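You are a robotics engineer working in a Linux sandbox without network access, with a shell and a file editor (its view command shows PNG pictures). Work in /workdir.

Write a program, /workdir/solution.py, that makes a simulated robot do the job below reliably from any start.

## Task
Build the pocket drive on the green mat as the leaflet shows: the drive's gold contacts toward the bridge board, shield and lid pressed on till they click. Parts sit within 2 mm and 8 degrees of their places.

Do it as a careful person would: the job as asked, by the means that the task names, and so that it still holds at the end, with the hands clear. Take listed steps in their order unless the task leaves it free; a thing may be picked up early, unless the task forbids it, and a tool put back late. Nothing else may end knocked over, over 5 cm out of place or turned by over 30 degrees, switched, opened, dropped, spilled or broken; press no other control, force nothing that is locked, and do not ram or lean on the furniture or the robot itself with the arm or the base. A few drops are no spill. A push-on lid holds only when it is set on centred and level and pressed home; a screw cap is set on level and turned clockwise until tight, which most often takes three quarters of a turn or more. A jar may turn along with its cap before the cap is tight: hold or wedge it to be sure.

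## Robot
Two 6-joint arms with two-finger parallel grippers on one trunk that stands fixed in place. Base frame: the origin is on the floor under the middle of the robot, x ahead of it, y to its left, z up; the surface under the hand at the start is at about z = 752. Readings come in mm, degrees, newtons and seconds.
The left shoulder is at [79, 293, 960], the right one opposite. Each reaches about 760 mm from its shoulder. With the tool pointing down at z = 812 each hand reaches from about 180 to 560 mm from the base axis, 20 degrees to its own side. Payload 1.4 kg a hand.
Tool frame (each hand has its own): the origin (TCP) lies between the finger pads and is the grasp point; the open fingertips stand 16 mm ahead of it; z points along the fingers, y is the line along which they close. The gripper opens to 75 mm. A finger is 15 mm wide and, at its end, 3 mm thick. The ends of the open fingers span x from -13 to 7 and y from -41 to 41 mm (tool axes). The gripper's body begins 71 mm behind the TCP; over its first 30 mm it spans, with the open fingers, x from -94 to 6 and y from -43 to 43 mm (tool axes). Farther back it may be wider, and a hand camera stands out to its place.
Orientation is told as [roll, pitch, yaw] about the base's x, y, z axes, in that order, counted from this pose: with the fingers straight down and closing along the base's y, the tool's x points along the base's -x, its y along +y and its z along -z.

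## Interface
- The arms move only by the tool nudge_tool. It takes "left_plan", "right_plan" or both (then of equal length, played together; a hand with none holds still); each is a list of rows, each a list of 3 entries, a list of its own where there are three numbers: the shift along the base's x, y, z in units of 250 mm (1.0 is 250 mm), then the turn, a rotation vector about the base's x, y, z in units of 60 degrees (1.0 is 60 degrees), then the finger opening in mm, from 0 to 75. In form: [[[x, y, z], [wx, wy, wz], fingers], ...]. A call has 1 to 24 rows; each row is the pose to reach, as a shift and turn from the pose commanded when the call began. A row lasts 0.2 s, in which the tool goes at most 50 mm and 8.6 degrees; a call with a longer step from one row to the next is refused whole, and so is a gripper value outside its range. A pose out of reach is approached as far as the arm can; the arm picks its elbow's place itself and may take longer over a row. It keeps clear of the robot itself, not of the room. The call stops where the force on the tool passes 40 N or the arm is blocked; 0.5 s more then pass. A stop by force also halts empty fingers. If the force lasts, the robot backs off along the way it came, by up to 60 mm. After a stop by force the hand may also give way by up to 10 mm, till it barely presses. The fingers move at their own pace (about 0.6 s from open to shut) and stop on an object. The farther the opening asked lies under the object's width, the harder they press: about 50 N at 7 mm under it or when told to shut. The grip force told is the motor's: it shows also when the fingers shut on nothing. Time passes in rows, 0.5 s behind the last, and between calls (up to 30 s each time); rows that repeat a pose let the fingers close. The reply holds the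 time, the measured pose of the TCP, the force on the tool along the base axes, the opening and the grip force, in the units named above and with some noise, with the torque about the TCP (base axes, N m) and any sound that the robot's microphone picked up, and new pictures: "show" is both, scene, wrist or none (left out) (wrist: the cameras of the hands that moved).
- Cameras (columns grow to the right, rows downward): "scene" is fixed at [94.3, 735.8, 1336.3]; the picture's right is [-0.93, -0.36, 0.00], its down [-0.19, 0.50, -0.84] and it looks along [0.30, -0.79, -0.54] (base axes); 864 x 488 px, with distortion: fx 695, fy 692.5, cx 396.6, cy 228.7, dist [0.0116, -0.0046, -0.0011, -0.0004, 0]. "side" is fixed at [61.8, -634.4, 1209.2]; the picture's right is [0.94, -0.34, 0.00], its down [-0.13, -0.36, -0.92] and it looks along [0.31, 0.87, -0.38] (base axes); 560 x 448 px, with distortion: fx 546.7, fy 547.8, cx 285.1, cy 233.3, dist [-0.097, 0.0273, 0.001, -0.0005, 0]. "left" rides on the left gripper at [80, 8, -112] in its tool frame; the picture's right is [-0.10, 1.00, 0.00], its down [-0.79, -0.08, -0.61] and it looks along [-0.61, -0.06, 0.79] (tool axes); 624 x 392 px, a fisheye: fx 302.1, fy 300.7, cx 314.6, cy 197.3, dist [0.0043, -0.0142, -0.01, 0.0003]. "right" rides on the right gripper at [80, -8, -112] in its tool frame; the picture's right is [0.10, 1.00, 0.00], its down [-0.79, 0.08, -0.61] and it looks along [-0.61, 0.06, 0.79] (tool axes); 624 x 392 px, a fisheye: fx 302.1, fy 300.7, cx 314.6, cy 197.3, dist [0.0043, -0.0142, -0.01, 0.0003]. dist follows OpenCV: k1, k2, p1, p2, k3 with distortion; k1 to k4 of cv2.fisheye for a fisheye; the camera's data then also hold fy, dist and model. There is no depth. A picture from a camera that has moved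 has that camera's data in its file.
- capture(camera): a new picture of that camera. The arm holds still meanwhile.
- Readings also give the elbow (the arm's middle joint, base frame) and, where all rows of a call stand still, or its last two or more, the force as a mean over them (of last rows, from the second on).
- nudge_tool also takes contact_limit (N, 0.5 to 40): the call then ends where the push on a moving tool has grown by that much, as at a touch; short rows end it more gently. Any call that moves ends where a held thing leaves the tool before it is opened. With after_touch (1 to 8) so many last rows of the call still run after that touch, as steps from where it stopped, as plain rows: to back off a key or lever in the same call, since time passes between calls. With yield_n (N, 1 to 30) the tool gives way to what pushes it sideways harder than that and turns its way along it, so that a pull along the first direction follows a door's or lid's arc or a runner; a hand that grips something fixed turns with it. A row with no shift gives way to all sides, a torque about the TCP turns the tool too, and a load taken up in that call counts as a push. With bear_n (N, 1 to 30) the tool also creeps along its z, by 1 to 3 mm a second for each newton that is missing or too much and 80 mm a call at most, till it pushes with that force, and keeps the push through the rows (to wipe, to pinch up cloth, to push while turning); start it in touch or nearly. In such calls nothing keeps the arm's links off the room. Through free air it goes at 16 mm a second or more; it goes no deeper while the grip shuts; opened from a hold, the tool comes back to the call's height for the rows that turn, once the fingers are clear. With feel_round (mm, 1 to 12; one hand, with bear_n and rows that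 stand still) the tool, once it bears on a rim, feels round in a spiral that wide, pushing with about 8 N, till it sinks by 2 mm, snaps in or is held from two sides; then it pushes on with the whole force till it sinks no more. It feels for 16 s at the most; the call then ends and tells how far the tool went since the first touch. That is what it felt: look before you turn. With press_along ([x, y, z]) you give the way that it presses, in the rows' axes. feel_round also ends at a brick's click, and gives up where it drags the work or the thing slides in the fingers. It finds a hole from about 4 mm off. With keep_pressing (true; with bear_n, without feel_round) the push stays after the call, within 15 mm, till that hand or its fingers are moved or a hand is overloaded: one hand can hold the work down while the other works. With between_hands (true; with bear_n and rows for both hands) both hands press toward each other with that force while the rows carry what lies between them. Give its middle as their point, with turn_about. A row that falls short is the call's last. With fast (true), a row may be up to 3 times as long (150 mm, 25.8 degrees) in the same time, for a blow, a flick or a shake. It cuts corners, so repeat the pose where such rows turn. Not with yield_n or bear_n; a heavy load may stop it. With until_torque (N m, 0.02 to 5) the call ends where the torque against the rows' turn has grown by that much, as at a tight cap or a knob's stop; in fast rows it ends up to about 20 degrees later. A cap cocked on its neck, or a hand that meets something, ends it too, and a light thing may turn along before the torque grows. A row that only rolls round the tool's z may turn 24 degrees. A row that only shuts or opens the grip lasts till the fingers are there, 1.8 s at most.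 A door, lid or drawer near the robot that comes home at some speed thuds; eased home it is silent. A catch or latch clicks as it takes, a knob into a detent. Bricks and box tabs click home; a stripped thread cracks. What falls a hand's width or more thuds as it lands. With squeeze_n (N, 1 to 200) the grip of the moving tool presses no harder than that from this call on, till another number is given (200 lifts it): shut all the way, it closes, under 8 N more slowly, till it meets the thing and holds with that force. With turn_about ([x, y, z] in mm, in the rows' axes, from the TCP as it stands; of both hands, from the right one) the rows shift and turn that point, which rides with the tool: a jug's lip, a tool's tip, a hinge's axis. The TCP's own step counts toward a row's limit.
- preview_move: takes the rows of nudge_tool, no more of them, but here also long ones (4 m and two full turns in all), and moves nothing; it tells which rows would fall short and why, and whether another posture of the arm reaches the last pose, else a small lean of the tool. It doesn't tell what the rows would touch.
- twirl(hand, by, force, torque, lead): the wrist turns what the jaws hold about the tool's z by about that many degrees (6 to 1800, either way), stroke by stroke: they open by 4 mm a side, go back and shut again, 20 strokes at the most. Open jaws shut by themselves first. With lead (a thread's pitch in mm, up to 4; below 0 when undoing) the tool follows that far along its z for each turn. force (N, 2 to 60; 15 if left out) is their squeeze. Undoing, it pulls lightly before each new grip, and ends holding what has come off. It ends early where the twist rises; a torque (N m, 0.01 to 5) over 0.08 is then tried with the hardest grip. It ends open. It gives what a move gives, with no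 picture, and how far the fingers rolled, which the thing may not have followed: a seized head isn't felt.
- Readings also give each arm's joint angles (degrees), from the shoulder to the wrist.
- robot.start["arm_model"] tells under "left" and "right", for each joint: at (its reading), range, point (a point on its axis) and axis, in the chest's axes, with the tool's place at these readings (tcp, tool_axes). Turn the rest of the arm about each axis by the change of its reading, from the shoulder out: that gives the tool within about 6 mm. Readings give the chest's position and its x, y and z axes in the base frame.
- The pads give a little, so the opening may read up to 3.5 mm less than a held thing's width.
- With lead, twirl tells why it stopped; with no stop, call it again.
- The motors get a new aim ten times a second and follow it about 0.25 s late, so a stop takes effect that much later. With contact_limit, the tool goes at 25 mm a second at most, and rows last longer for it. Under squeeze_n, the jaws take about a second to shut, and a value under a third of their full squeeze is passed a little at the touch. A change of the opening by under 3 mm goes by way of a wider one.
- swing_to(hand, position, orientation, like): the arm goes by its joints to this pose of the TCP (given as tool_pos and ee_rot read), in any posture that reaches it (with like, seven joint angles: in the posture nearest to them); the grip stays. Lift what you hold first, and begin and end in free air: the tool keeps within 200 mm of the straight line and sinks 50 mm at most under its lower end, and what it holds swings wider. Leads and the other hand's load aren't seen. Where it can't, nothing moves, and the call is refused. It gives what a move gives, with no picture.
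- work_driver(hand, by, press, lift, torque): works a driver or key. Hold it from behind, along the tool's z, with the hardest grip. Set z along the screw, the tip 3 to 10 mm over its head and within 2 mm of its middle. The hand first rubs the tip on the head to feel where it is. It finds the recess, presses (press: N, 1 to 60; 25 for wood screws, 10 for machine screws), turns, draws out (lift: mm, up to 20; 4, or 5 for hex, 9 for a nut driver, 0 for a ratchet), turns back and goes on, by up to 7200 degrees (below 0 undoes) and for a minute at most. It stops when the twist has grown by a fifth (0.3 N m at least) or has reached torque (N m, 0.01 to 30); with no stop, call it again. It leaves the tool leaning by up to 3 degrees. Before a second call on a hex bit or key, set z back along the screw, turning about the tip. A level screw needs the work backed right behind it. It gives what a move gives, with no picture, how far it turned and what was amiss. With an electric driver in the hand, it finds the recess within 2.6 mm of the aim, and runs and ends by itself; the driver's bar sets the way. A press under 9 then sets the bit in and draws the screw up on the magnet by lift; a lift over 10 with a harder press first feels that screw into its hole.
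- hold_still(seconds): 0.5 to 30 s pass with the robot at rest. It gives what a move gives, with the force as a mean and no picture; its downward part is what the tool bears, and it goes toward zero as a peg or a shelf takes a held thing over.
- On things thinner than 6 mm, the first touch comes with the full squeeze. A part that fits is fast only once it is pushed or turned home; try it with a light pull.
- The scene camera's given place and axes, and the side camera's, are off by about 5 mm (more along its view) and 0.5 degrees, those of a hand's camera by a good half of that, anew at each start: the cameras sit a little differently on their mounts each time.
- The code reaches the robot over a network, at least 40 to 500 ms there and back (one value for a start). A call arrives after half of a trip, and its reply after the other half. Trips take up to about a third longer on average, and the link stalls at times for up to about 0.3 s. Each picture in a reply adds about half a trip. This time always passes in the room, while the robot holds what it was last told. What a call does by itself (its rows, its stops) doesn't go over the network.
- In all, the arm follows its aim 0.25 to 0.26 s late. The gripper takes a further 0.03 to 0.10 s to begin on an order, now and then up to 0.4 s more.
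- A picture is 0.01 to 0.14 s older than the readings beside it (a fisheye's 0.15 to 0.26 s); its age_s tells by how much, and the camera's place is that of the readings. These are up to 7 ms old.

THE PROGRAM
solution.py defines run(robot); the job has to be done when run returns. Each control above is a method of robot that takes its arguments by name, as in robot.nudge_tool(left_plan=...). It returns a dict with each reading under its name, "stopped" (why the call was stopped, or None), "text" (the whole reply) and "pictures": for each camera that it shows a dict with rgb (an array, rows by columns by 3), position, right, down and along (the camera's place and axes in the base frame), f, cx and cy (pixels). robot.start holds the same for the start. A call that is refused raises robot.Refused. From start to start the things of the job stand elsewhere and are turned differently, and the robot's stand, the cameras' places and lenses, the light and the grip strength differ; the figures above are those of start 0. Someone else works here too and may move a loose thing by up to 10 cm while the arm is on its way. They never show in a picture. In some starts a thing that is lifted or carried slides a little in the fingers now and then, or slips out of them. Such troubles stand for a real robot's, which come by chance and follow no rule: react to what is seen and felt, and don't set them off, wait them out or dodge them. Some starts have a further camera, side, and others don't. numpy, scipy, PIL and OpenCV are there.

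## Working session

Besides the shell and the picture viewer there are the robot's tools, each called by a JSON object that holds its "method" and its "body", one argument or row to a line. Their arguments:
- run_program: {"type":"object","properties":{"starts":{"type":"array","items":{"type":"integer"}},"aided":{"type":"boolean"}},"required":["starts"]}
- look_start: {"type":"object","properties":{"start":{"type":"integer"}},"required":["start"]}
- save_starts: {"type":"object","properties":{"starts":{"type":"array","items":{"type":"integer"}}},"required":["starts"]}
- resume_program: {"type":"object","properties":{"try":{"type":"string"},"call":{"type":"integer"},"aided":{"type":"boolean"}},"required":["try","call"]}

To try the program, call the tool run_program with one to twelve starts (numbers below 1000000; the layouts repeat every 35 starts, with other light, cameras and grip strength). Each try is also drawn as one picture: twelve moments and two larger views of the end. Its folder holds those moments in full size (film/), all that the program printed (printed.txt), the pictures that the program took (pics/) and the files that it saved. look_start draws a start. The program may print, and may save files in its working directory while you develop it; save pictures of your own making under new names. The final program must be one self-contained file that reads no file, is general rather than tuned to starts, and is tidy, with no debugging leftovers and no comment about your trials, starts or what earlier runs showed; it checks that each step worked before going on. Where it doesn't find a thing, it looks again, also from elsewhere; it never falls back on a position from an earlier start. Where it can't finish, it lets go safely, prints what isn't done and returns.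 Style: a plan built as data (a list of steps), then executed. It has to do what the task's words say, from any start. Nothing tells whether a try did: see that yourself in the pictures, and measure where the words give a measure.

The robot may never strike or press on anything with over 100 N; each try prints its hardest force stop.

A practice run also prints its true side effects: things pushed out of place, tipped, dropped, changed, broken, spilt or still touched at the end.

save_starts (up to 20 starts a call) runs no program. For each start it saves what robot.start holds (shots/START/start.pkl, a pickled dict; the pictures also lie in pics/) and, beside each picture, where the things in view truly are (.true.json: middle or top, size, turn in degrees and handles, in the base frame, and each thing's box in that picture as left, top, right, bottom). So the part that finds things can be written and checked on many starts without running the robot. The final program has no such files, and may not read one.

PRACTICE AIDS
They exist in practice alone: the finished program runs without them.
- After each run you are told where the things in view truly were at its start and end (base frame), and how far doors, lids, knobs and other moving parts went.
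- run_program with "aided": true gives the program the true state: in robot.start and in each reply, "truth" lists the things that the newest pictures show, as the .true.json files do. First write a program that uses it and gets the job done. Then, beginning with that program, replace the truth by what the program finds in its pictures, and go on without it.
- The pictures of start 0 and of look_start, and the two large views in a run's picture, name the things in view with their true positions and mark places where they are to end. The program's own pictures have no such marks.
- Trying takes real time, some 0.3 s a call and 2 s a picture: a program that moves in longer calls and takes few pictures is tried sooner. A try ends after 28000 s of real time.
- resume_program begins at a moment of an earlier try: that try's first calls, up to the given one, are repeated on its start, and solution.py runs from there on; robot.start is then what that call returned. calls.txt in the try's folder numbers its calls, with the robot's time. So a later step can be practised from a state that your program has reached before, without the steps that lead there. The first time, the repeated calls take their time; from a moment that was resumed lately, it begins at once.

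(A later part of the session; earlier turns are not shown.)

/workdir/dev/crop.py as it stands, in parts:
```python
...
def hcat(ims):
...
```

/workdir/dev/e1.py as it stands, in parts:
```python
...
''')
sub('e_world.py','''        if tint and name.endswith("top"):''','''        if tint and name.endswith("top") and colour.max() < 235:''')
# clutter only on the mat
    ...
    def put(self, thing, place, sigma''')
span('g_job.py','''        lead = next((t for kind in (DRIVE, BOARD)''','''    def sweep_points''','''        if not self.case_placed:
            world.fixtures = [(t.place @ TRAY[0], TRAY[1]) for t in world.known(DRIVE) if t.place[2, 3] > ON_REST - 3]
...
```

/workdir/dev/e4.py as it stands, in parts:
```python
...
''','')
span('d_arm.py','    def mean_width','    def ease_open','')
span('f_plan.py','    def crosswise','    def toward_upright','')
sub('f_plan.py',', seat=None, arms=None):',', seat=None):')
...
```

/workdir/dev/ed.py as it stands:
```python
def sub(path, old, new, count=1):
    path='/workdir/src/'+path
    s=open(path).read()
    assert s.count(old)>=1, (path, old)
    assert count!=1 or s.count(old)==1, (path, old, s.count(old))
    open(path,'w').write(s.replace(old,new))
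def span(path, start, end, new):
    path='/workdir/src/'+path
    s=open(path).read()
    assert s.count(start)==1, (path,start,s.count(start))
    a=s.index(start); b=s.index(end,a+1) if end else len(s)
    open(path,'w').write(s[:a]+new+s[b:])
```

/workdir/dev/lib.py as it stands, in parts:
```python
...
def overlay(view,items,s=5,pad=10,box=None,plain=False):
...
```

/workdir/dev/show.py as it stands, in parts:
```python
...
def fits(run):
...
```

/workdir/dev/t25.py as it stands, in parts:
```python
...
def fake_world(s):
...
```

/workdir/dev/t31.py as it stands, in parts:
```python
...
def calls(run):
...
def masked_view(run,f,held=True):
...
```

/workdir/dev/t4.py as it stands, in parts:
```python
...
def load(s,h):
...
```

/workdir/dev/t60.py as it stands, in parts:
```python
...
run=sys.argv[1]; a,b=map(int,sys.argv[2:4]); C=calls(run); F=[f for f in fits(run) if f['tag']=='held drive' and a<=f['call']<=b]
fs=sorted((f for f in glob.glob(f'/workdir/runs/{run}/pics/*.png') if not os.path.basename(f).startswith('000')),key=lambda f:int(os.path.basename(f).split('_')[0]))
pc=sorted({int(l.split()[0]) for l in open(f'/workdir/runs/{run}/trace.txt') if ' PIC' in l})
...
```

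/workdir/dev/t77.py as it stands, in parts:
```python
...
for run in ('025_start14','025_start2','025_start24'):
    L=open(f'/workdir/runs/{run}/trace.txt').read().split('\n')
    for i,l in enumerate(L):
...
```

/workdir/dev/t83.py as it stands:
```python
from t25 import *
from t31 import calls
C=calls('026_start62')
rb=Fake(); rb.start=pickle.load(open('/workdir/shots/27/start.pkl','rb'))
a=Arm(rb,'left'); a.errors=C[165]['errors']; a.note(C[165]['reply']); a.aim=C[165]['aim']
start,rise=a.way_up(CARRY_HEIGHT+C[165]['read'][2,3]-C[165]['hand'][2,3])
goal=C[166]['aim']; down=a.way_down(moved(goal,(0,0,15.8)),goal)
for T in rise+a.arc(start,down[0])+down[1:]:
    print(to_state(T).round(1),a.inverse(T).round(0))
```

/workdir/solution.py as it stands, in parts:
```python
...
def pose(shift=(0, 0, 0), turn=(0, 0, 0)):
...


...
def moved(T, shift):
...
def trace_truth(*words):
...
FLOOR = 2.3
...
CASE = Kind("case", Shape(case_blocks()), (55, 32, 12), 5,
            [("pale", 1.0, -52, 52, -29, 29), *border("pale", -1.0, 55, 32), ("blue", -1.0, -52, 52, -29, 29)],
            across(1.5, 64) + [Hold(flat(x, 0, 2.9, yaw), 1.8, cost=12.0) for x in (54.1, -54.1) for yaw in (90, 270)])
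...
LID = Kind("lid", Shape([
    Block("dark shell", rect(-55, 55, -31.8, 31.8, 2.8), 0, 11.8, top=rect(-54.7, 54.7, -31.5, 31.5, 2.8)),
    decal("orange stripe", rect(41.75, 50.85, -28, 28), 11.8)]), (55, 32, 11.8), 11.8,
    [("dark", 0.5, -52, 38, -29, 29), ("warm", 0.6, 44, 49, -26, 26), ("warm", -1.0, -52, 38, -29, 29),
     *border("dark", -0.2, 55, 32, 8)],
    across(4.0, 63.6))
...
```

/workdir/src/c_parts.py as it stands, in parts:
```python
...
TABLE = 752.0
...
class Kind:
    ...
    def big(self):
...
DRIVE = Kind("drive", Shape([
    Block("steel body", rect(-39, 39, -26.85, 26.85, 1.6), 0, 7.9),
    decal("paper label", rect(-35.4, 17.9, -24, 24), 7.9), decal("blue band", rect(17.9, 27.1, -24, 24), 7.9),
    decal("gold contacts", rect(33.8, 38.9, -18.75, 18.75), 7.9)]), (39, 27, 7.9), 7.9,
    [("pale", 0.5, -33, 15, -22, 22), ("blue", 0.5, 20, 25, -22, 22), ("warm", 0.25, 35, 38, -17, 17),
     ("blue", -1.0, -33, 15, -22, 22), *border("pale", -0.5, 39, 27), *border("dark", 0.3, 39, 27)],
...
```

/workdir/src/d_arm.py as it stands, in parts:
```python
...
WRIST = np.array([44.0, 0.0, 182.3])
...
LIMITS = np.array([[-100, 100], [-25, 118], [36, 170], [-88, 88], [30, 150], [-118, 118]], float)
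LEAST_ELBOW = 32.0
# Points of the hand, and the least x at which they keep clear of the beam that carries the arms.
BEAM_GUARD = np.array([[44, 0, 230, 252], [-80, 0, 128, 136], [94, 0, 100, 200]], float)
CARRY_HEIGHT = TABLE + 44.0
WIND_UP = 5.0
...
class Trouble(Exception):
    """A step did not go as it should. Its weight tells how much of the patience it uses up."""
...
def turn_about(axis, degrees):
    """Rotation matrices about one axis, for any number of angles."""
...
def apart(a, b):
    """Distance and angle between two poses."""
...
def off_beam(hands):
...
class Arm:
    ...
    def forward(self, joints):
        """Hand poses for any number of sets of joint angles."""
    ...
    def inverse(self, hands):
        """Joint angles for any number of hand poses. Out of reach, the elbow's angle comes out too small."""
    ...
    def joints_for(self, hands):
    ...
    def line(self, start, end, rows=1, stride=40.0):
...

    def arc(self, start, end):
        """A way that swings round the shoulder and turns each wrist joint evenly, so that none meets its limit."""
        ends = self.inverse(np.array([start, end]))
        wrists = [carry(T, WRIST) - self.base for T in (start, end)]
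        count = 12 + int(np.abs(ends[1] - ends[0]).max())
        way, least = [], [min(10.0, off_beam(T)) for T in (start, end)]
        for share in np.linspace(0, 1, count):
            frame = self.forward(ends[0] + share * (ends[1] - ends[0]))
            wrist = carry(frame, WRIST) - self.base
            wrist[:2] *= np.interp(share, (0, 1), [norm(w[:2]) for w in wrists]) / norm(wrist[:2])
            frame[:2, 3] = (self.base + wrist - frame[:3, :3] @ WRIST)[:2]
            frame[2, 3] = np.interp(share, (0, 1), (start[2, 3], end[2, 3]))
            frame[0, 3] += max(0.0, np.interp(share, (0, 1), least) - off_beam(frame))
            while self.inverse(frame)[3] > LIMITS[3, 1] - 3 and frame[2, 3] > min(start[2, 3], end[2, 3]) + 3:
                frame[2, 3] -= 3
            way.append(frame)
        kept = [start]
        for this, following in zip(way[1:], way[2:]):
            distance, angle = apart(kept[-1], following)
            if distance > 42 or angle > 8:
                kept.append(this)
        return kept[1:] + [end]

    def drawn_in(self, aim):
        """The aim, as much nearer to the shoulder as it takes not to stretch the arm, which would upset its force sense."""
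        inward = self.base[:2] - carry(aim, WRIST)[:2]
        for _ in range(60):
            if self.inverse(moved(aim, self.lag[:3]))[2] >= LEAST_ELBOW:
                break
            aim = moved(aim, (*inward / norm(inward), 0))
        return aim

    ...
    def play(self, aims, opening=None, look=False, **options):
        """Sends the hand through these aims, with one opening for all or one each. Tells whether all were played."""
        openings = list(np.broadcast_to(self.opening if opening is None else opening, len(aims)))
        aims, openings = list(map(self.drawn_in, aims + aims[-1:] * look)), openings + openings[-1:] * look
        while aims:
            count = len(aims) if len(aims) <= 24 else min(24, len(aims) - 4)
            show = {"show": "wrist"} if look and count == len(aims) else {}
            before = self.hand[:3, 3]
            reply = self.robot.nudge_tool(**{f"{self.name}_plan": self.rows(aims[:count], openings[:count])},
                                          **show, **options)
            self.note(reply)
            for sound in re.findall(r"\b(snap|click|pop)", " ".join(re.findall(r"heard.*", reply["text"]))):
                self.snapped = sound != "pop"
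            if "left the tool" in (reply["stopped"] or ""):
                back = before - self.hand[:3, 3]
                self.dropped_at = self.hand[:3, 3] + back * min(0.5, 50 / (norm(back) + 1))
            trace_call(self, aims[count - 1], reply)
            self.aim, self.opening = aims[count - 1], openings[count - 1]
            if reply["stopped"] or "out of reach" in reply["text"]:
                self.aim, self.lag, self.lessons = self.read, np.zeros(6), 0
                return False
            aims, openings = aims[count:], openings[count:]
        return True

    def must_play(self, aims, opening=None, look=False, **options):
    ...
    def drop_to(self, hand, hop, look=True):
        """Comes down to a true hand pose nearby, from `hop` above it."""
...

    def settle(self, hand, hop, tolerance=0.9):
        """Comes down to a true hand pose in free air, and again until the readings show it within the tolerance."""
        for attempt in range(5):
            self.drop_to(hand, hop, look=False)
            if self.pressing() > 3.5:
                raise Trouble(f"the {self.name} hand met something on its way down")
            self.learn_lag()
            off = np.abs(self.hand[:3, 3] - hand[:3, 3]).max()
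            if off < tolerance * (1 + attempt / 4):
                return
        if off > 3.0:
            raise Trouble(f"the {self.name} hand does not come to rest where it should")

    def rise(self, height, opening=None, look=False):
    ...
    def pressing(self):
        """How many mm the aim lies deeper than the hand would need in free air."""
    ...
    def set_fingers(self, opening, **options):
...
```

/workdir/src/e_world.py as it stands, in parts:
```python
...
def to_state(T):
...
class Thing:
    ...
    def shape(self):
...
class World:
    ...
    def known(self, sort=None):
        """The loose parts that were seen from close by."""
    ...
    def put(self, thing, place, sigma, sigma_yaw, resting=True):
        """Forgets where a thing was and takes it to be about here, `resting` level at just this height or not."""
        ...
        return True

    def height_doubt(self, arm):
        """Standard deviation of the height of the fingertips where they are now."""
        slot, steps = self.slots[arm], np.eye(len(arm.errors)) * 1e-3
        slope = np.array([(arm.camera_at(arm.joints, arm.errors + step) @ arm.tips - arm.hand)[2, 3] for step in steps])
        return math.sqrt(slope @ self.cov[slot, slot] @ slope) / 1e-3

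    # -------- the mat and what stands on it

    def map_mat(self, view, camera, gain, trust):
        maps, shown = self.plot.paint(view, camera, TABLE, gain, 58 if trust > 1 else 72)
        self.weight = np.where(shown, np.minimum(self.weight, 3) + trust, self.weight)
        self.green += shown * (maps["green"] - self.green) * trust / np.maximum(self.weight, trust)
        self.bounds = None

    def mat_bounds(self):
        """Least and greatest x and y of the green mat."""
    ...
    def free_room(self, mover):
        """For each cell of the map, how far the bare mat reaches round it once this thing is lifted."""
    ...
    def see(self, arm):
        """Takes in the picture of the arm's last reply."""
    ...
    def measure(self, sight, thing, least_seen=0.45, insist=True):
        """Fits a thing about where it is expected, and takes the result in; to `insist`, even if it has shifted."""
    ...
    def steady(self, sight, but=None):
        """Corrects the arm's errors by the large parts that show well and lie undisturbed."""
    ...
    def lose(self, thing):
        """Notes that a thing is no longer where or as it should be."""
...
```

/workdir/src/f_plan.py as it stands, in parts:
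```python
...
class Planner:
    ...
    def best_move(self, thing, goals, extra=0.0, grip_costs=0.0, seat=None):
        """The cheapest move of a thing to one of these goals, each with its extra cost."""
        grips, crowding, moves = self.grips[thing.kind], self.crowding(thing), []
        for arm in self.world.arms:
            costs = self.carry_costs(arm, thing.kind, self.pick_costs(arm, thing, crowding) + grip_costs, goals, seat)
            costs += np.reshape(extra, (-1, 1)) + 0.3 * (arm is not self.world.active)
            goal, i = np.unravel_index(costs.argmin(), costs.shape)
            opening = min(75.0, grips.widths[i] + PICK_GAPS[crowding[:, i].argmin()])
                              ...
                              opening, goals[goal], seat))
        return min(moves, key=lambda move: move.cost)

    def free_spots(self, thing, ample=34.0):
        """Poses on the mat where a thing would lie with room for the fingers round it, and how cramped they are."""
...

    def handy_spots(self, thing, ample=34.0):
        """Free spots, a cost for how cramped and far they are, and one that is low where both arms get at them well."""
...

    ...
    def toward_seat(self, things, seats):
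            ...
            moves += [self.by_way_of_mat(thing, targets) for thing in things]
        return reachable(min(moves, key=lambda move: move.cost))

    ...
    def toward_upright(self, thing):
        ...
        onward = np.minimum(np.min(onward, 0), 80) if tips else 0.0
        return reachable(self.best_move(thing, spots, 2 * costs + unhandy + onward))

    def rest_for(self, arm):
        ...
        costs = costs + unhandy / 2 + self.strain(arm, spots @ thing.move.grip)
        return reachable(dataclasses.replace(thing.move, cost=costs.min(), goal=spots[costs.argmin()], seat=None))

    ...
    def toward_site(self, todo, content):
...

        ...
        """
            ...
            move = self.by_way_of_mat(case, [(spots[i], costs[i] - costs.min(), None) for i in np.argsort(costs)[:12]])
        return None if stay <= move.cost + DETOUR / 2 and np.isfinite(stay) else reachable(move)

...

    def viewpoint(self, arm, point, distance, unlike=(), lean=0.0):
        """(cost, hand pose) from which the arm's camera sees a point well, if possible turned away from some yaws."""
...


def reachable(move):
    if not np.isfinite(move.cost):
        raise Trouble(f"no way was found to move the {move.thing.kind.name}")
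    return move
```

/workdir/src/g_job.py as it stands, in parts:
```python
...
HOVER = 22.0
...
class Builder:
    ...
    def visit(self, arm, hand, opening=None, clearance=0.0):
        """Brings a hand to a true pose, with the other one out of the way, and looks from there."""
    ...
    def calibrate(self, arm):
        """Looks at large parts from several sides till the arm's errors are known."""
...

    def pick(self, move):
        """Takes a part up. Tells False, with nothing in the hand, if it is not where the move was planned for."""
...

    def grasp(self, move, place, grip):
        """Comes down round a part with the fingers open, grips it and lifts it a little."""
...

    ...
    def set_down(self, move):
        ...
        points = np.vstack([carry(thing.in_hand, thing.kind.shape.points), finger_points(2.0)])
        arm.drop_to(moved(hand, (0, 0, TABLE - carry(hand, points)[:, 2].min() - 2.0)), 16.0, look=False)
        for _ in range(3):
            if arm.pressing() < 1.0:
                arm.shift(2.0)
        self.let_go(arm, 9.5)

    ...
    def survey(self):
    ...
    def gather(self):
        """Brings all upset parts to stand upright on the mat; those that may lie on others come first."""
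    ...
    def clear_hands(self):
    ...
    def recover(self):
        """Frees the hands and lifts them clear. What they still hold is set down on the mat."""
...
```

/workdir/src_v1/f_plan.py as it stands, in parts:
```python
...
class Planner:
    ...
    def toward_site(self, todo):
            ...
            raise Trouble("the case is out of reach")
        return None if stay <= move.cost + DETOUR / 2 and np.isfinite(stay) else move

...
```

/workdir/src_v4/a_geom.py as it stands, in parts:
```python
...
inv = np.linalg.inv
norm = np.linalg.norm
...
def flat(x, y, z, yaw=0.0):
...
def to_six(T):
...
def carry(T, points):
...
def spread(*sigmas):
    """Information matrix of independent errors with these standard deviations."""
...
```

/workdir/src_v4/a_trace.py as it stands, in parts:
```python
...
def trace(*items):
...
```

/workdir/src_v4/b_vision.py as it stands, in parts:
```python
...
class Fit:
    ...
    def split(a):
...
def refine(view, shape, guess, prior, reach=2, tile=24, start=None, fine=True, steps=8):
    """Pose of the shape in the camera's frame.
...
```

```bash
cd /workdir/dev; python - <<'EOF'
from t31 import *
run='026_start60'; f=[f for f in fits(run) if f['call']==136][-1]; v=masked_view(run,f)
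C=calls(run); t=[t for t in C[136]['reply']['truth'] if 'bare' in t['name']][0]
print(t['centre'],to_state(f['camera']@f['guess']))
ims=[overlay(v,[(DRIVE.shape,f['guess'])],3,box=(230,40,460,260))]
for dx,dy in ((8,0),(14,0),(14,4),(20,0)):
    fit=refine(v,DRIVE.shape,f['guess']@flat(dx,dy,0),spread(3,3,3,1,1,2),4); print(dx,dy,to_six(inv(f['guess'])@fit.T),round(fit.misfit,2))
    if dx==14 and dy==0: ims.append(overlay(v,[(DRIVE.shape,fit.T)],3,box=(230,40,460,260)))
cv2.imwrite('/workdir/view/s1.png',hcat(ims))
EOF
grep -E "^(1[0-7]|13[5-9]|14[0-7]) " ../runs/026_start60/trace.txt | grep -v "truth\|found\|view\|search\|====" | sed -E 's/ +/ /g' | cut -c1-150 | head -40
```

```text
[582.0, 189.0, 770.0] [ 582.87  187.95  765.83   -0.04   -0.04 -102.94]
8 0 [ 1.58 15.44 10.88  1.9  -0.1  -0.42] 0.26
14 0 [ 1.53 15.44 10.96  1.97 -0.09 -0.42] 0.26
14 4 [ 1.52 15.44 10.97  1.92 -0.06 -0.42] 0.27
20 0 [21.02  3.26  3.95  2.07 -0.24  1.55] 0.91
10 . l 51.70 [493.2 208.3 851.7 -30.2] miss [-1.3 0.5 -2.3] F [ 2.5 -1.1 -0.2] w 75.10 0.00 q [ 13 55 49 77 90 -17] PIC 
10 tips left [ 0.54 -1.56 -1.87 0.09 -0.09 0.21] 0.36
11 . l 54.80 [546.1 187.6 849.1 -15.2] miss [-0.5 -1. -0.7] F [1.8 0.3 1. ] w 75.10 0.00 q [13 56 48 65 89 -2] PIC 
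11 tips left [ 0.63 -1.53 -1.88 -0.01 -0.11 0.02] 0.33
11 update drive [5.24 9.34 8.51 6.12 0.01 1.91] 4.12 0.25 1.00
11 identify bridge board [516.4 202.75] (0.31 1.00 True)
11 update bridge board [ 0. 0. -1.29 1.06 1.48 -0. ] 2.00 0.31 1.00
12 . l 60.50 [ 568.9 177.9 865.8 -119.7] miss [-1.6 -0.6 -2.4] F [ 4.6 -1.2 0.3] w 75.10 0.00 q [ 19 56 43 75 90 -99] PIC 
12 tips left [ 0.46 -1.33 -1.43 0.01 -0.12 -0.2 ] 0.15
12 update drive [-1.27 -0.14 1.26 -0.01 -0.47 0.43] 2.33 0.24 1.00
13 . l 66.80 [501.4 26.3 821.2 53.1] miss [ 0.9 2.1 -0.9] F [-5.2 2.3 -0.5] w 75.10 0.00 q [28 60 45 69 90 83] 
14 . l 69.10 [508.2 5.1 805.4 74.7] miss [-0.7 1.3 -1.2] F [ 3.6 -1.4 -0.9] w 75.10 0.00 q [ 30 61 47 66 90 107] PIC 
14 tips left [ 0.52 -1.34 -1.49 -0.01 -0.22 -0.21] 0.18
14 update case [ 0.64 3.71 -0.02 -0.2 0.55 0.25] 1.87 0.32 0.82
15 . l 75.60 [457.3 16.4 814.9 -95.5] miss [-0.3 0.8 -1.3] F [ 0.4 -0.2 -0.5] w 75.10 0.00 q [ 41 58 51 65 90 -52] 
16 . l 78.90 [ 466. -29.3 807.7 -149.5] miss [1. 0.4 1.3] F [ 1.8 -1. 0.6] w 75.10 0.00 q [ 45 58 53 64 90 -102] PIC 
16 update case [-1.85 0.02 -0.3 -0.11 0.9 -0.04] 2.53 0.31 1.00
16 update lid [ 1.75 1.05 -1.77 -0.63 -0.22 -0.31] 5.71 0.17 1.00
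17 . l 85.50 [493.9 201.5 820.5 -15.3] miss [0.7 0.8 1.6] F [-1.6 0.7 0. ] w 75.10 0.10 q [13 49 66 60 90 0] PIC 
17 update drive [ 0.43 -0.46 -2.4 0.25 0.2 -0.29] 4.09 0.28 1.00
17 identify chip shield [465.81 214.52] (0.35 1.00 True)
17 update chip shield [-0. -0. -0.25 0.06 0.14 0. ] 0.00 0.35 1.00
17 identify bumper [380. 120.] (0.34 1.00 True)
17 update bumper [-0. 0. 0.96 -0.11 0.6 0. ] 0.30 0.34 1.00
135 . l 398.60 [ 385.4 19.6 791.4 -150.1] miss [-0.6 1. 0.7] F [0.5 0.4 1.7] w 75.10 0.00 q [ 48 37 94 44 90 -100] PIC 
135 update case [ 0.61 -0.04 0.49 0.06 0.12 -0.09] 0.66 0.36 1.00
135 checked bridge board [ 0.4 -0.29 -0.48 0.7 0.74 0.22] -0.07 True
135 checked bumper [-0.21 -0.08 0.69 0.78 1.36 0.46] 0.93 True
135 checked bumper [ 0.05 -0.25 0.12 -2.15 0.27 -0.93] 0.40 True
135 checked bumper [-0. 0.15 0.74 -0.39 -0.14 0.51] 0.80 True
135 checked bumper [-0.57 -0.06 0.09 0.61 4.21 0.37] 0.64 True
135 move left drive [ 0. 0. 3.57 0. -8. 0. ] [413.88 38.08 757.07 0.01 0.01 -60.26] 4.03 True
136 . l 405.70 [ 581.7 193.9 792. -103.1] miss [-2.2 3.5 1.3] F [-3.9 1.1 1.2] w 75.10 0.00 q [ 14 68 35 72 82 -88] PIC 
136 not measured drive (0.51 0.94 False)
136 TROUBLE the drive is not where it was 
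137 . l 407.90 [ 583.7 193.4 793.7 -103.2] miss [-0.4 3.3 2.9] F [-4.1 0.7 0.1] w 75.10 0.10 q [ 14 68 35 72 82 -88] 
138 . l 411.00 [ 557.2 157.9 852.1 -119.9] miss [-1.7 -0.9 -2.3] F [ 4.5 -2.4 0.6] w 75.10 0.10 q [ 26 54 52 68 101 -93] PIC 
139 . l 417.40 [574.1 181.5 805.7 -15.2] miss [-1.6 0.1 -3.1] F [ 3.5 -0.5 -0.3] w 75.10 0.10 q [14 60 49 54 90 0] PIC 
140 . l 422.80 [584.8 217.4 819.6 104.9] miss [-1.4 0.3 -1.8] F [ 4.5 -0.5 0. ] w 75.10 0.00 q [ 5 59 48 68 90 111] PIC 
140 examined drive 0 ((0 [0.28 0.3 0.33])) [ 584.48 187.57 766.46 -0.71 -0.6 -103.15]
```

View /workdir/view/s1.png

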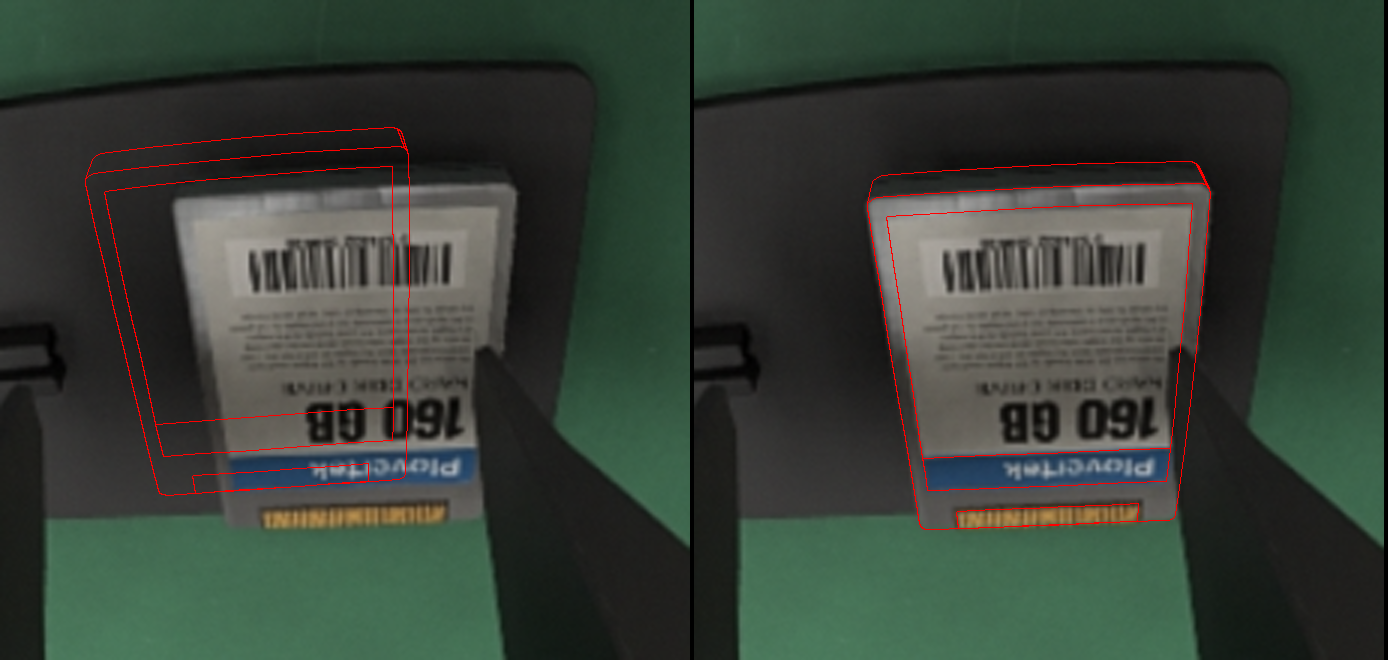

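```bash
cd /workdir/dev; python - <<'EOF'
from t31 import *
run='026_start60'
fs=sorted(f for f in glob.glob(f'/workdir/runs/{run}/pics/*.png') if not os.path.basename(f).startswith('000')); fs.sort(key=lambda f:int(os.path.basename(f).split('_')[0]))
cl=sorted({int(l.split()[0]) for l in open(f'/workdir/runs/{run}/trace.txt') if ' PIC' in l})
for c in (135,136,138,147): print(c,json.load(open(fs[cl.index(c)][:-4]+'.json')).get('age_s'))
C=calls(run)
for c in (135,136,137,147): print(c,C[c]['reply']['left_joint angles'],to_state(C[c]['aim']).round(1),to_state(C[c]['read']).round(1))
EOF
cd /workdir; grep -h "update" runs/02[0-6]_*/trace.txt | python -c "
import sys,re
n=0;big=[]
for l in sys.stdin:
    m=re.match(r'(\d+) update (.*?) \[(.*)\] ([\d.]+)',l); n+=1
    if float(m[4])>40 and int(m[1])>30: big.append(re.sub(' +',' ',l.strip()))
print(n,len(big)); print('\n'.join(big[:40]))"; grep -c "" runs/026_start60/calls.txt; sed -n 135,137p runs/026_start60/calls.txt
```

```text
135 0.191
136 0.197
138 0.19
147 0.174
135 [48.5, 37.2, 0.0, 93.9, 44.3, 90.1, -100.4] [ 379.5    4.2  798.6   -3.5   -3.1 -148.6] [ 378.9    5.2  799.3   -3.4   -3.1 -148.8]
136 [14.1, 68.3, 0.0, 35.3, 72.1, 82.5, -87.5] [ 585.5  185.1  796.6   -8.9   -2.7 -101.6] [ 583.2  188.6  798.    -8.2   -2.2 -101.9]
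137 [14.1, 68.3, 0.0, 35.0, 72.1, 82.5, -87.5] [ 585.5  185.1  796.6   -8.9   -2.7 -101.6] [ 585.   188.4  799.5   -8.4   -2.6 -102. ]
147 [17.7, 63.7, 0.0, 45.4, 64.0, 90.4, -84.1] [ 584.5  181.3  797.4   -1.7   -7.  -101.4] [ 582.4  180.7  798.6   -1.7   -6.7 -101.8]
3175 64
158 update lid [-4.18 4.08 -0.46 0.29 -0.14 0.66] 43.00 0.18 0.93
185 update lid [-6.03 7. -1.07 0.24 -0.06 0.72] 106.13 0.18 0.93
188 update lid [-5.47 6.13 0. -0.1 0.12 0.51] 110.92 0.21 0.90
203 update lid [-5.87 7.16 0.31 0.25 -0.32 0.47] 147.55 0.33 1.00
214 update lid [-6.54 5.1 0.66 -0.19 0.01 0.9 ] 93.70 0.23 0.72
226 update lid [-7.37 6.1 -0.39 0.11 -0.26 0.63] 86.25 0.21 0.72
227 update lid [-7.19 4.89 0.78 -0.17 0.01 0.86] 93.73 0.26 0.67
231 update lid [-5.51 5.28 1.05 0.31 -0.18 0.31] 74.27 0.21 1.00
237 update lid [-6.59 6.36 0.04 0.31 -0.24 0.72] 77.64 0.22 0.71
238 update lid [-6.88 5.06 0.58 -0.06 0.02 0.87] 91.44 0.26 0.66
242 update lid [-5.45 5.36 1.71 0.15 -0.46 0.04] 86.38 0.21 1.00
249 update lid [-6.47 6.91 -0.2 0.38 -0.19 0.81] 86.28 0.21 0.72
250 update lid [-6.85 5.22 0.8 -0.23 0.09 0.88] 96.32 0.26 0.66
264 update lid [-6.52 7.2 -0.29 0.32 -0.05 0.79] 112.45 0.18 0.93
265 update lid [-6.21 6.54 0.13 0.13 -0.03 0.66] 124.55 0.19 0.93
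268 update lid [-4.96 6.15 0.79 -0.09 -0.41 0.5 ] 96.74 0.24 0.79
274 update lid [-6.46 7.33 -0.54 0.45 0.12 0.84] 105.37 0.17 0.93
275 update lid [-5.7 6.7 0.52 0.09 0.15 0.7 ] 118.23 0.20 0.93
278 update lid [-5.09 5.78 0.83 -0.11 -0.38 0.48] 90.14 0.23 0.81
284 update lid [-6.05 7.3 0.12 0.15 0.1 0.75] 104.46 0.18 0.93
285 update lid [-6.29 7.46 -0.39 0.26 0.1 0.91] 129.37 0.18 0.91
286 update lid [-5.96 6.74 0.04 0.17 0.03 0.73] 126.49 0.20 0.93
300 update lid [-7.29 7.57 -0.11 0.13 -0.17 0.89] 519.28 0.23 1.00
317 update lid [-3.06 8.98 -1.44 -0.51 -0.08 0.98] 297.32 0.41 0.64
336 update lid [-2.03 7.25 -0.16 -0.69 -0.85 0.8 ] 41.40 0.46 0.96
349 update lid [-6.36 7.12 0.96 0.3 -0.63 0.38] 310.85 0.38 0.71
359 update lid [-6.93 6.78 -0.31 0.18 -0.34 0.69] 102.44 0.21 0.79
360 update lid [-7.38 5.19 0.77 -0.16 -0.04 0.69] 108.57 0.26 0.76
363 update lid [-4.22 5.65 0.76 -0.05 -0.4 0.23] 61.24 0.25 1.00
373 update lid [-6.93 6.59 0.06 0.17 -0.27 0.67] 90.28 0.21 0.73
374 update lid [-6.76 5.67 1.08 -0.11 -0.07 0.83] 103.65 0.25 0.67
378 update lid [-5.34 5.72 1.09 0.13 -0.33 0.25] 92.07 0.22 1.00
383 update lid [-6.46 6.98 0.47 0.2 -0.23 0.76] 94.46 0.20 0.72
390 update lid [-6.15 7.58 0.28 -0.15 -0.5 0.57] 51.29 0.26 0.99
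433 update lid [-10.33 11.39 0.2 -0.04 0.03 1.03] 396.45 0.23 0.86
436 update lid [-12.31 14.34 1.02 0.17 -0.58 1.03] 303.70 0.29 0.77
445 update lid [-12.58 12.64 -0.54 0.59 -0.22 1.18] 158.89 0.15 0.93
448 update lid [-11.73 12.11 0.69 0.37 -0.12 1.42] 137.55 0.17 0.87
451 update lid [-11.58 11.41 0.57 -0.07 -0.63 0.85] 340.82 0.29 0.91
461 update lid [-11.78 11.68 0.6 -0.14 -0.59 0.87] 348.48 0.30 0.89
212
135 398.6 s nudge_tool
136 405.7 s nudge_tool
137 407.9 s nudge_tool
```

```bash
cd /workdir/dev; cat > e2.py <<'EOF'
from ed import *
span('d_arm.py','''    def arc(self, start, end):''','''    def drawn_in''','''    def arc(self, start, end):
        """A way that swings round the shoulder and turns each wrist joint evenly, so that none meets its limit.

        It is higher in the middle, as the hand sags while the joints turn fast.
        """
        ends = self.inverse(np.array([start, end]))
        wrists = [carry(T, WRIST) - self.base for T in (start, end)]
        count = 12 + int(np.abs(ends[1] - ends[0]).max() + apart(start, end)[0] / 6)
        way, least = [], [min(10.0, off_beam(T)) for T in (start, end)]
        for share in np.linspace(0, 1, count):
            frame = self.forward(ends[0] + share * (ends[1] - ends[0]))
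            wrist = carry(frame, WRIST) - self.base
            wrist[:2] *= np.interp(share, (0, 1), [norm(w[:2]) for w in wrists]) / norm(wrist[:2])
            frame[:2, 3] = (self.base + wrist - frame[:3, :3] @ WRIST)[:2]
            hump = min(ARC_HUMP, 0.8 * min(share, 1 - share) * apart(start, end)[0])
            frame[2, 3] = max(np.interp(share, (0, 1), (start[2, 3], end[2, 3])), min(start[2, 3], end[2, 3]) + hump)
            frame[0, 3] += max(0.0, np.interp(share, (0, 1), least) - off_beam(frame))
            while frame[2, 3] > min(start[2, 3], end[2, 3]) + 3 and (
                    self.inverse(frame)[3] > LIMITS[3, 1] - 3 or self.inverse(frame)[2] < min(STRETCHED, *ends[:, 2]) - 1):
                frame[2, 3] -= 3
            way.append(frame)
        kept = [start]
        for this, following in zip(way[1:], way[2:]):
            distance, angle = apart(kept[-1], following)
            if distance > 42 or angle > 8 or np.ptp(self.inverse(np.array([kept[-1], following]))[:, 2]) > 8:
                kept.append(this)
        return kept[1:] + [end]

''')
sub('d_arm.py','LEAST_ELBOW = 32.0','LEAST_ELBOW, STRETCHED = 32.0, 45.0')
sub('d_arm.py','CARRY_HEIGHT = TABLE + 44.0','CARRY_HEIGHT, ARC_HUMP = TABLE + 44.0, 30.0')
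sub('d_arm.py','''        aims, openings = list(map(self.drawn_in, aims + aims[-1:] * look)), openings + openings[-1:] * look
''','''        still = look * (3 if self.inverse(aims[-1])[2] < STRETCHED else 1)
        aims, openings = list(map(self.drawn_in, aims + aims[-1:] * still)), openings + openings[-1:] * still
''')
EOF
python e2.py; python t83.py; cat mkdrop.sh | head -30
```

```text
[610.4  59.6 780.8 -30.6 -14.9 -62.1] [ 19.  71.  37.  46.  67. -38.]
[610.4  59.6 786.7 -30.6 -14.9 -62.1] [ 19.  71.  36.  47.  67. -38.]
[590.8  39.6 804.2 -30.3 -14.6 -62. ] [ 22.  65.  44.  45.  68. -35.]
[568.8  19.3 813.1 -30.  -14.4 -61.8] [ 25.  60.  52.  41.  70. -32.]
[544.5  -0.9 813.1 -29.8 -14.3 -61.6] [ 28.  56.  60.  37.  71. -29.]
[515.9 -21.8 813.1 -29.6 -14.2 -61.3] [ 32.  52.  67.  32.  73. -25.]
[481.3 -43.9 813.1 -29.5 -14.1 -61. ] [ 36.  48.  75.  28.  75. -21.]
[451.6 -60.  790.1 -29.6 -14.2 -60.7] [ 40.  47.  83.  20.  77. -18.]
[444.1 -63.6 783.1 -29.6 -14.2 -60.6] [ 40.  47.  85.  18.  77. -17.]
[444.1 -63.6 783.1 -29.6 -14.2 -60.6] [ 40.  47.  85.  18.  77. -17.]
[440.6 -67.2 783.1 -29.6 -14.2 -60.6] [ 41.  47.  85.  18.  78. -16.]
[440.6 -67.2 783.1 -29.6 -14.2 -60.6] [ 41.  47.  85.  18.  78. -16.]
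[440.6 -67.2 775.2 -29.6 -14.2 -60.6] [ 41.  47.  85.  17.  78. -16.]
[440.6 -67.2 767.3 -29.6 -14.2 -60.6] [ 41.  48.  86.  15.  78. -16.]
#!/bin/sh
cd /workdir && cat src/[a-z]_*.py > solution.py && echo "DROPS = [$1]" >> solution.py && cat dev/drop_run.py >> solution.py && python -c "import ast;ast.parse(open('solution.py').read())"
```

```bash
cd /workdir/dev; cat > e3.py <<'EOF'
from ed import *
span('f_plan.py','''    def free_spots(self''','''    def handy_spots''','''    def elbow_room(self, thing, spots):
        """For each pose of a thing, how far the bare mat would reach round it."""
        plot, room, half = self.world.plot, self.world.free_room(thing), thing.kind.half
        outline = np.array([(x * half[0], y * half[1], 0, 1) for x in np.linspace(-1, 1, 7) for y in (-1, 0, 1)])
        cells = np.round(((spots @ outline.T)[:, :2] - plot.corner[:, None]) / plot.step).astype(int)
        return room[np.clip(cells[:, 0], 0, room.shape[0] - 1), np.clip(cells[:, 1], 0, room.shape[1] - 1)].min(1)

    def free_spots(self, thing, ample=34.0):
        """Poses on the mat where a thing would lie with room for the fingers round it, and how cramped they are."""
        low, high = self.world.mat_bounds()
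        spots = np.array([flat(x, y, TABLE, yaw) for x in np.arange(low[0] + 30, high[0] - 30, 18)
                          for y in np.arange(low[1] + 30, high[1] - 30, 18) for yaw in range(0, 360, 30)])
        least = self.elbow_room(thing, spots)
        roomy = least >= min(16, least.max())
        return spots[roomy], np.square(np.maximum(0, ample - least[roomy]) / 12) + np.where(least.max() < 6, np.inf, 0)

''')
sub('f_plan.py','''        return reachable(min(moves, key=lambda move: move.cost))''','''        return min(moves, key=lambda move: move.cost)''')
sub('f_plan.py','''        return reachable(self.best_move(thing, spots, 2 * costs + unhandy + onward))''','''        return self.best_move(thing, spots, 2 * costs + unhandy + onward)''')
sub('f_plan.py','''        return reachable(dataclasses.replace(thing.move, cost=costs.min(), goal=spots[costs.argmin()], seat=None))''','''        if not np.isfinite(costs.min()):
            raise Trouble(f"there is no free place within reach for the {thing.kind.name}")
        return dataclasses.replace(thing.move, goal=spots[costs.argmin()], seat=None)''')
sub('f_plan.py','''np.isfinite(stay) else reachable(move)''','''np.isfinite(stay) else move''')
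span('f_plan.py','''

def reachable(move):''',None,'')
sub('f_plan.py','''    def viewpoint(self''','''    def dragger(self, thing):
        """(arm, hand pose on top of a large part, shift) for sliding the part nearer over the bare mat."""
        place, options = thing.place, []
        shifts = np.array([turn_about(2, angle)[:, 0] * length for angle in range(0, 360, 15) for length in (25, 50, 75)])
        cramped = sum(np.maximum(0, limit - self.elbow_room(thing, np.array([moved(place, share * s) for s in shifts])))
                      for share, limit in ((0.5, 6), (1.0, 16)))
        for arm in self.world.arms:
            out = place[:2, 3] - arm.base[:2]
            best = np.argmin(norm(out + shifts[:, :2], axis=1) + 4 * cramped)
            top = carry(place, (0, 0, FLOOR if thing.kind is CASE else thing.kind.half[2]))
            for pitch, turn, inward in itertools.product((16, 24, 32, 38, 46), (0, 20, -20), (0, 15)):
                spot = top + (*(-inward * out / norm(out)), 5.5 * math.sin(math.radians(pitch)))
                hand = flat(*spot, math.degrees(math.atan2(out[1], out[0])) + turn) @ pose(turn=(0, -pitch, 0))
                strain = self.strain(arm, np.array([hand, moved(hand, shifts[best])])).sum()
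                options.append((strain + (pitch / 20) ** 2 + abs(turn) / 20 + inward / 8 + norm(out + shifts[best, :2]) / 10,
                                arm, hand, shifts[best]))
        cost, *option = min(options, key=lambda option: option[0])
        if not (np.isfinite(cost) and thing.kind.big and place[2, 3] < TABLE + 1):
            raise Trouble(f"no way was found to move the {thing.kind.name}")
        return option

    def viewpoint(self''')
span('g_job.py','''    def pick(self, move):''','''    def grasp''','''    def approach(self, arm, thing, hand):
        """Looks at a part from just above a hand pose in its frame. Tells whether it lies as was thought."""
        world, planned = self.world, thing.place
        if world.close_looks[arm] < 4:
            self.calibrate(arm)
            return False
        sight = self.visit(arm, planned @ hand @ flat(0, 0, HOVER), 75.0)
        hover = arm.hand
        world.steady(sight, thing)
        if thing.upset:
            world.measure(sight, thing, 0.3)
        elif not world.spot(sight, thing, 0.3):
            world.lose(thing)
            raise Trouble(f"the {thing.kind.name} is not where it was")
        distance, angle = apart(planned, thing.place)
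        trace("pick", thing.kind.name, to_six(thing.place), "moved", distance, angle)
        trace_truth(thing.kind.name.split()[-1])
        return distance < 8 and angle < 10 and apart(hover, arm.hand)[0] < 5

    def pick(self, move):
        """Takes a part up. Tells False, with nothing in the hand, if the move has to be planned anew."""
        trace("move", move.arm.name, move.thing.kind.name, to_six(move.pick), to_six(move.goal), move.cost, move.seat is not None)
        if not np.isfinite(move.cost):
            self.drag(move.thing)
        elif self.approach(move.arm, move.thing, move.pick):
            move.arm.set_fingers(move.opening)
            self.grasp(move, move.thing.place, move.pick)
        return move.thing.holder is not None

    def drag(self, thing):
        """Slides a part that no grip reaches toward the robot, with the shut fingers pressed on it."""
        arm, top, shift = self.planner.dragger(thing)
        trace("drag", arm.name, to_state(top), shift)
        spot = inv(thing.place) @ top
        if self.approach(arm, thing, spot):
            arm.set_fingers(1.0)
            arm.touch(thing.place @ spot, 14.0, 2.2)
            arm.must_play(arm.line(arm.aim, moved(arm.aim, shift), stride=8))
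            arm.rise(max(0.0, arm.pressing()) + HOVER, 75.0, look=True)
            self.world.put(thing, moved(thing.place, shift), 15, 15)
            trace_truth(thing.kind.name.split()[-1])
            if not self.world.spot(self.world.see(arm), thing, 0.3):
                self.world.lose(thing)
                raise Trouble(f"the {thing.kind.name} did not come along")

''')
sub('g_job.py','''        arm.drop_to(moved(hand, (0, 0, TABLE - carry(hand, points)[:, 2].min() - 2.0)), 16.0, look=False)
        for _ in range(3):
            if arm.pressing() < 1.0:
                arm.shift(2.0)
''','''        arm.touch(moved(hand, (0, 0, TABLE - carry(hand, points)[:, 2].min())), 14.0, 1.0)
''')
sub('d_arm.py','''    def settle(self''','''    def touch(self, hand, hop, depth):
        """Comes down onto something at a true hand pose, and on till the hand is felt to press by so many mm."""
        self.drop_to(moved(hand, (0, 0, -depth - 1.0)), hop + depth + 1.0, look=False)
        for _ in range(3):
            if self.pressing() < depth:
                self.shift(2.0)

    def settle(self''')
span('e_world.py','''    def height_doubt(self''','''    # -------- the mat and what''','')
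EOF
python e3.py; cat > drag_run.py <<'EOF'


def run(robot):
    b = Builder(robot)
    b.survey()
    for kind in (LID, LID, CASE):
        for _ in range(2):
            try:
                t = b.world.known(kind)[0]
                before = t.place
                b.drag(t)
                trace("dragged", to_state(before), to_state(t.place))
                if apart(before, t.place)[0] > 0.5 and t.world.cov[t.slot, t.slot][0, 0] < 1e9 and b.world.active.aim is not None and "drag" and apart(before, t.place)[0] > 12:
                    break
            except Trouble as e:
                trace("TROUBLE", e)
                b.recover(); b.survey(); b.gather()
    b.clear_hands()
EOF
cd ..; cat src/[a-z]_*.py dev/drag_run.py > solution.py; cd dev; python - <<'EOF'
from t25 import *
w=fake_world(8); P=Planner(w); lid=w.known(LID)[0]
for xyyaw in ((601,-88,-70),(640,-15,-130),(650,0,90),(660,0,90)):
    w.put(lid,flat(*xyyaw[:2],TABLE,xyyaw[2]),1,1)
    try: a,h,s=P.dragger(lid); print(w.mat_bounds(),a.name,to_state(h).round(),s.round(),a.joints_for(h).round())
    except Trouble as e: print(e)
EOF
```

```text
(array([ 308., -296.]), array([712., 196.])) right [601. -88. 767.  12. -30.  21.] [-72. -19.   0.] [21. 59. 65. 24. 90.  0.]
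(array([ 308., -296.]), array([712., 196.])) right [640. -15. 768.  20. -41.  26.] [-53. -53.   0.] [26. 65. 60.  8. 90.  0.]
(array([ 308., -296.]), array([712., 196.])) right [650.   0. 768.  21. -41.  27.] [-53. -53.   0.] [27. 70. 51. 13. 90.  0.]
(array([ 308., -296.]), array([712., 196.])) right [660.   0. 768.  21. -41.  27.] [-19. -72.   0.] [26. 73. 44. 17. 90.  0.]
```

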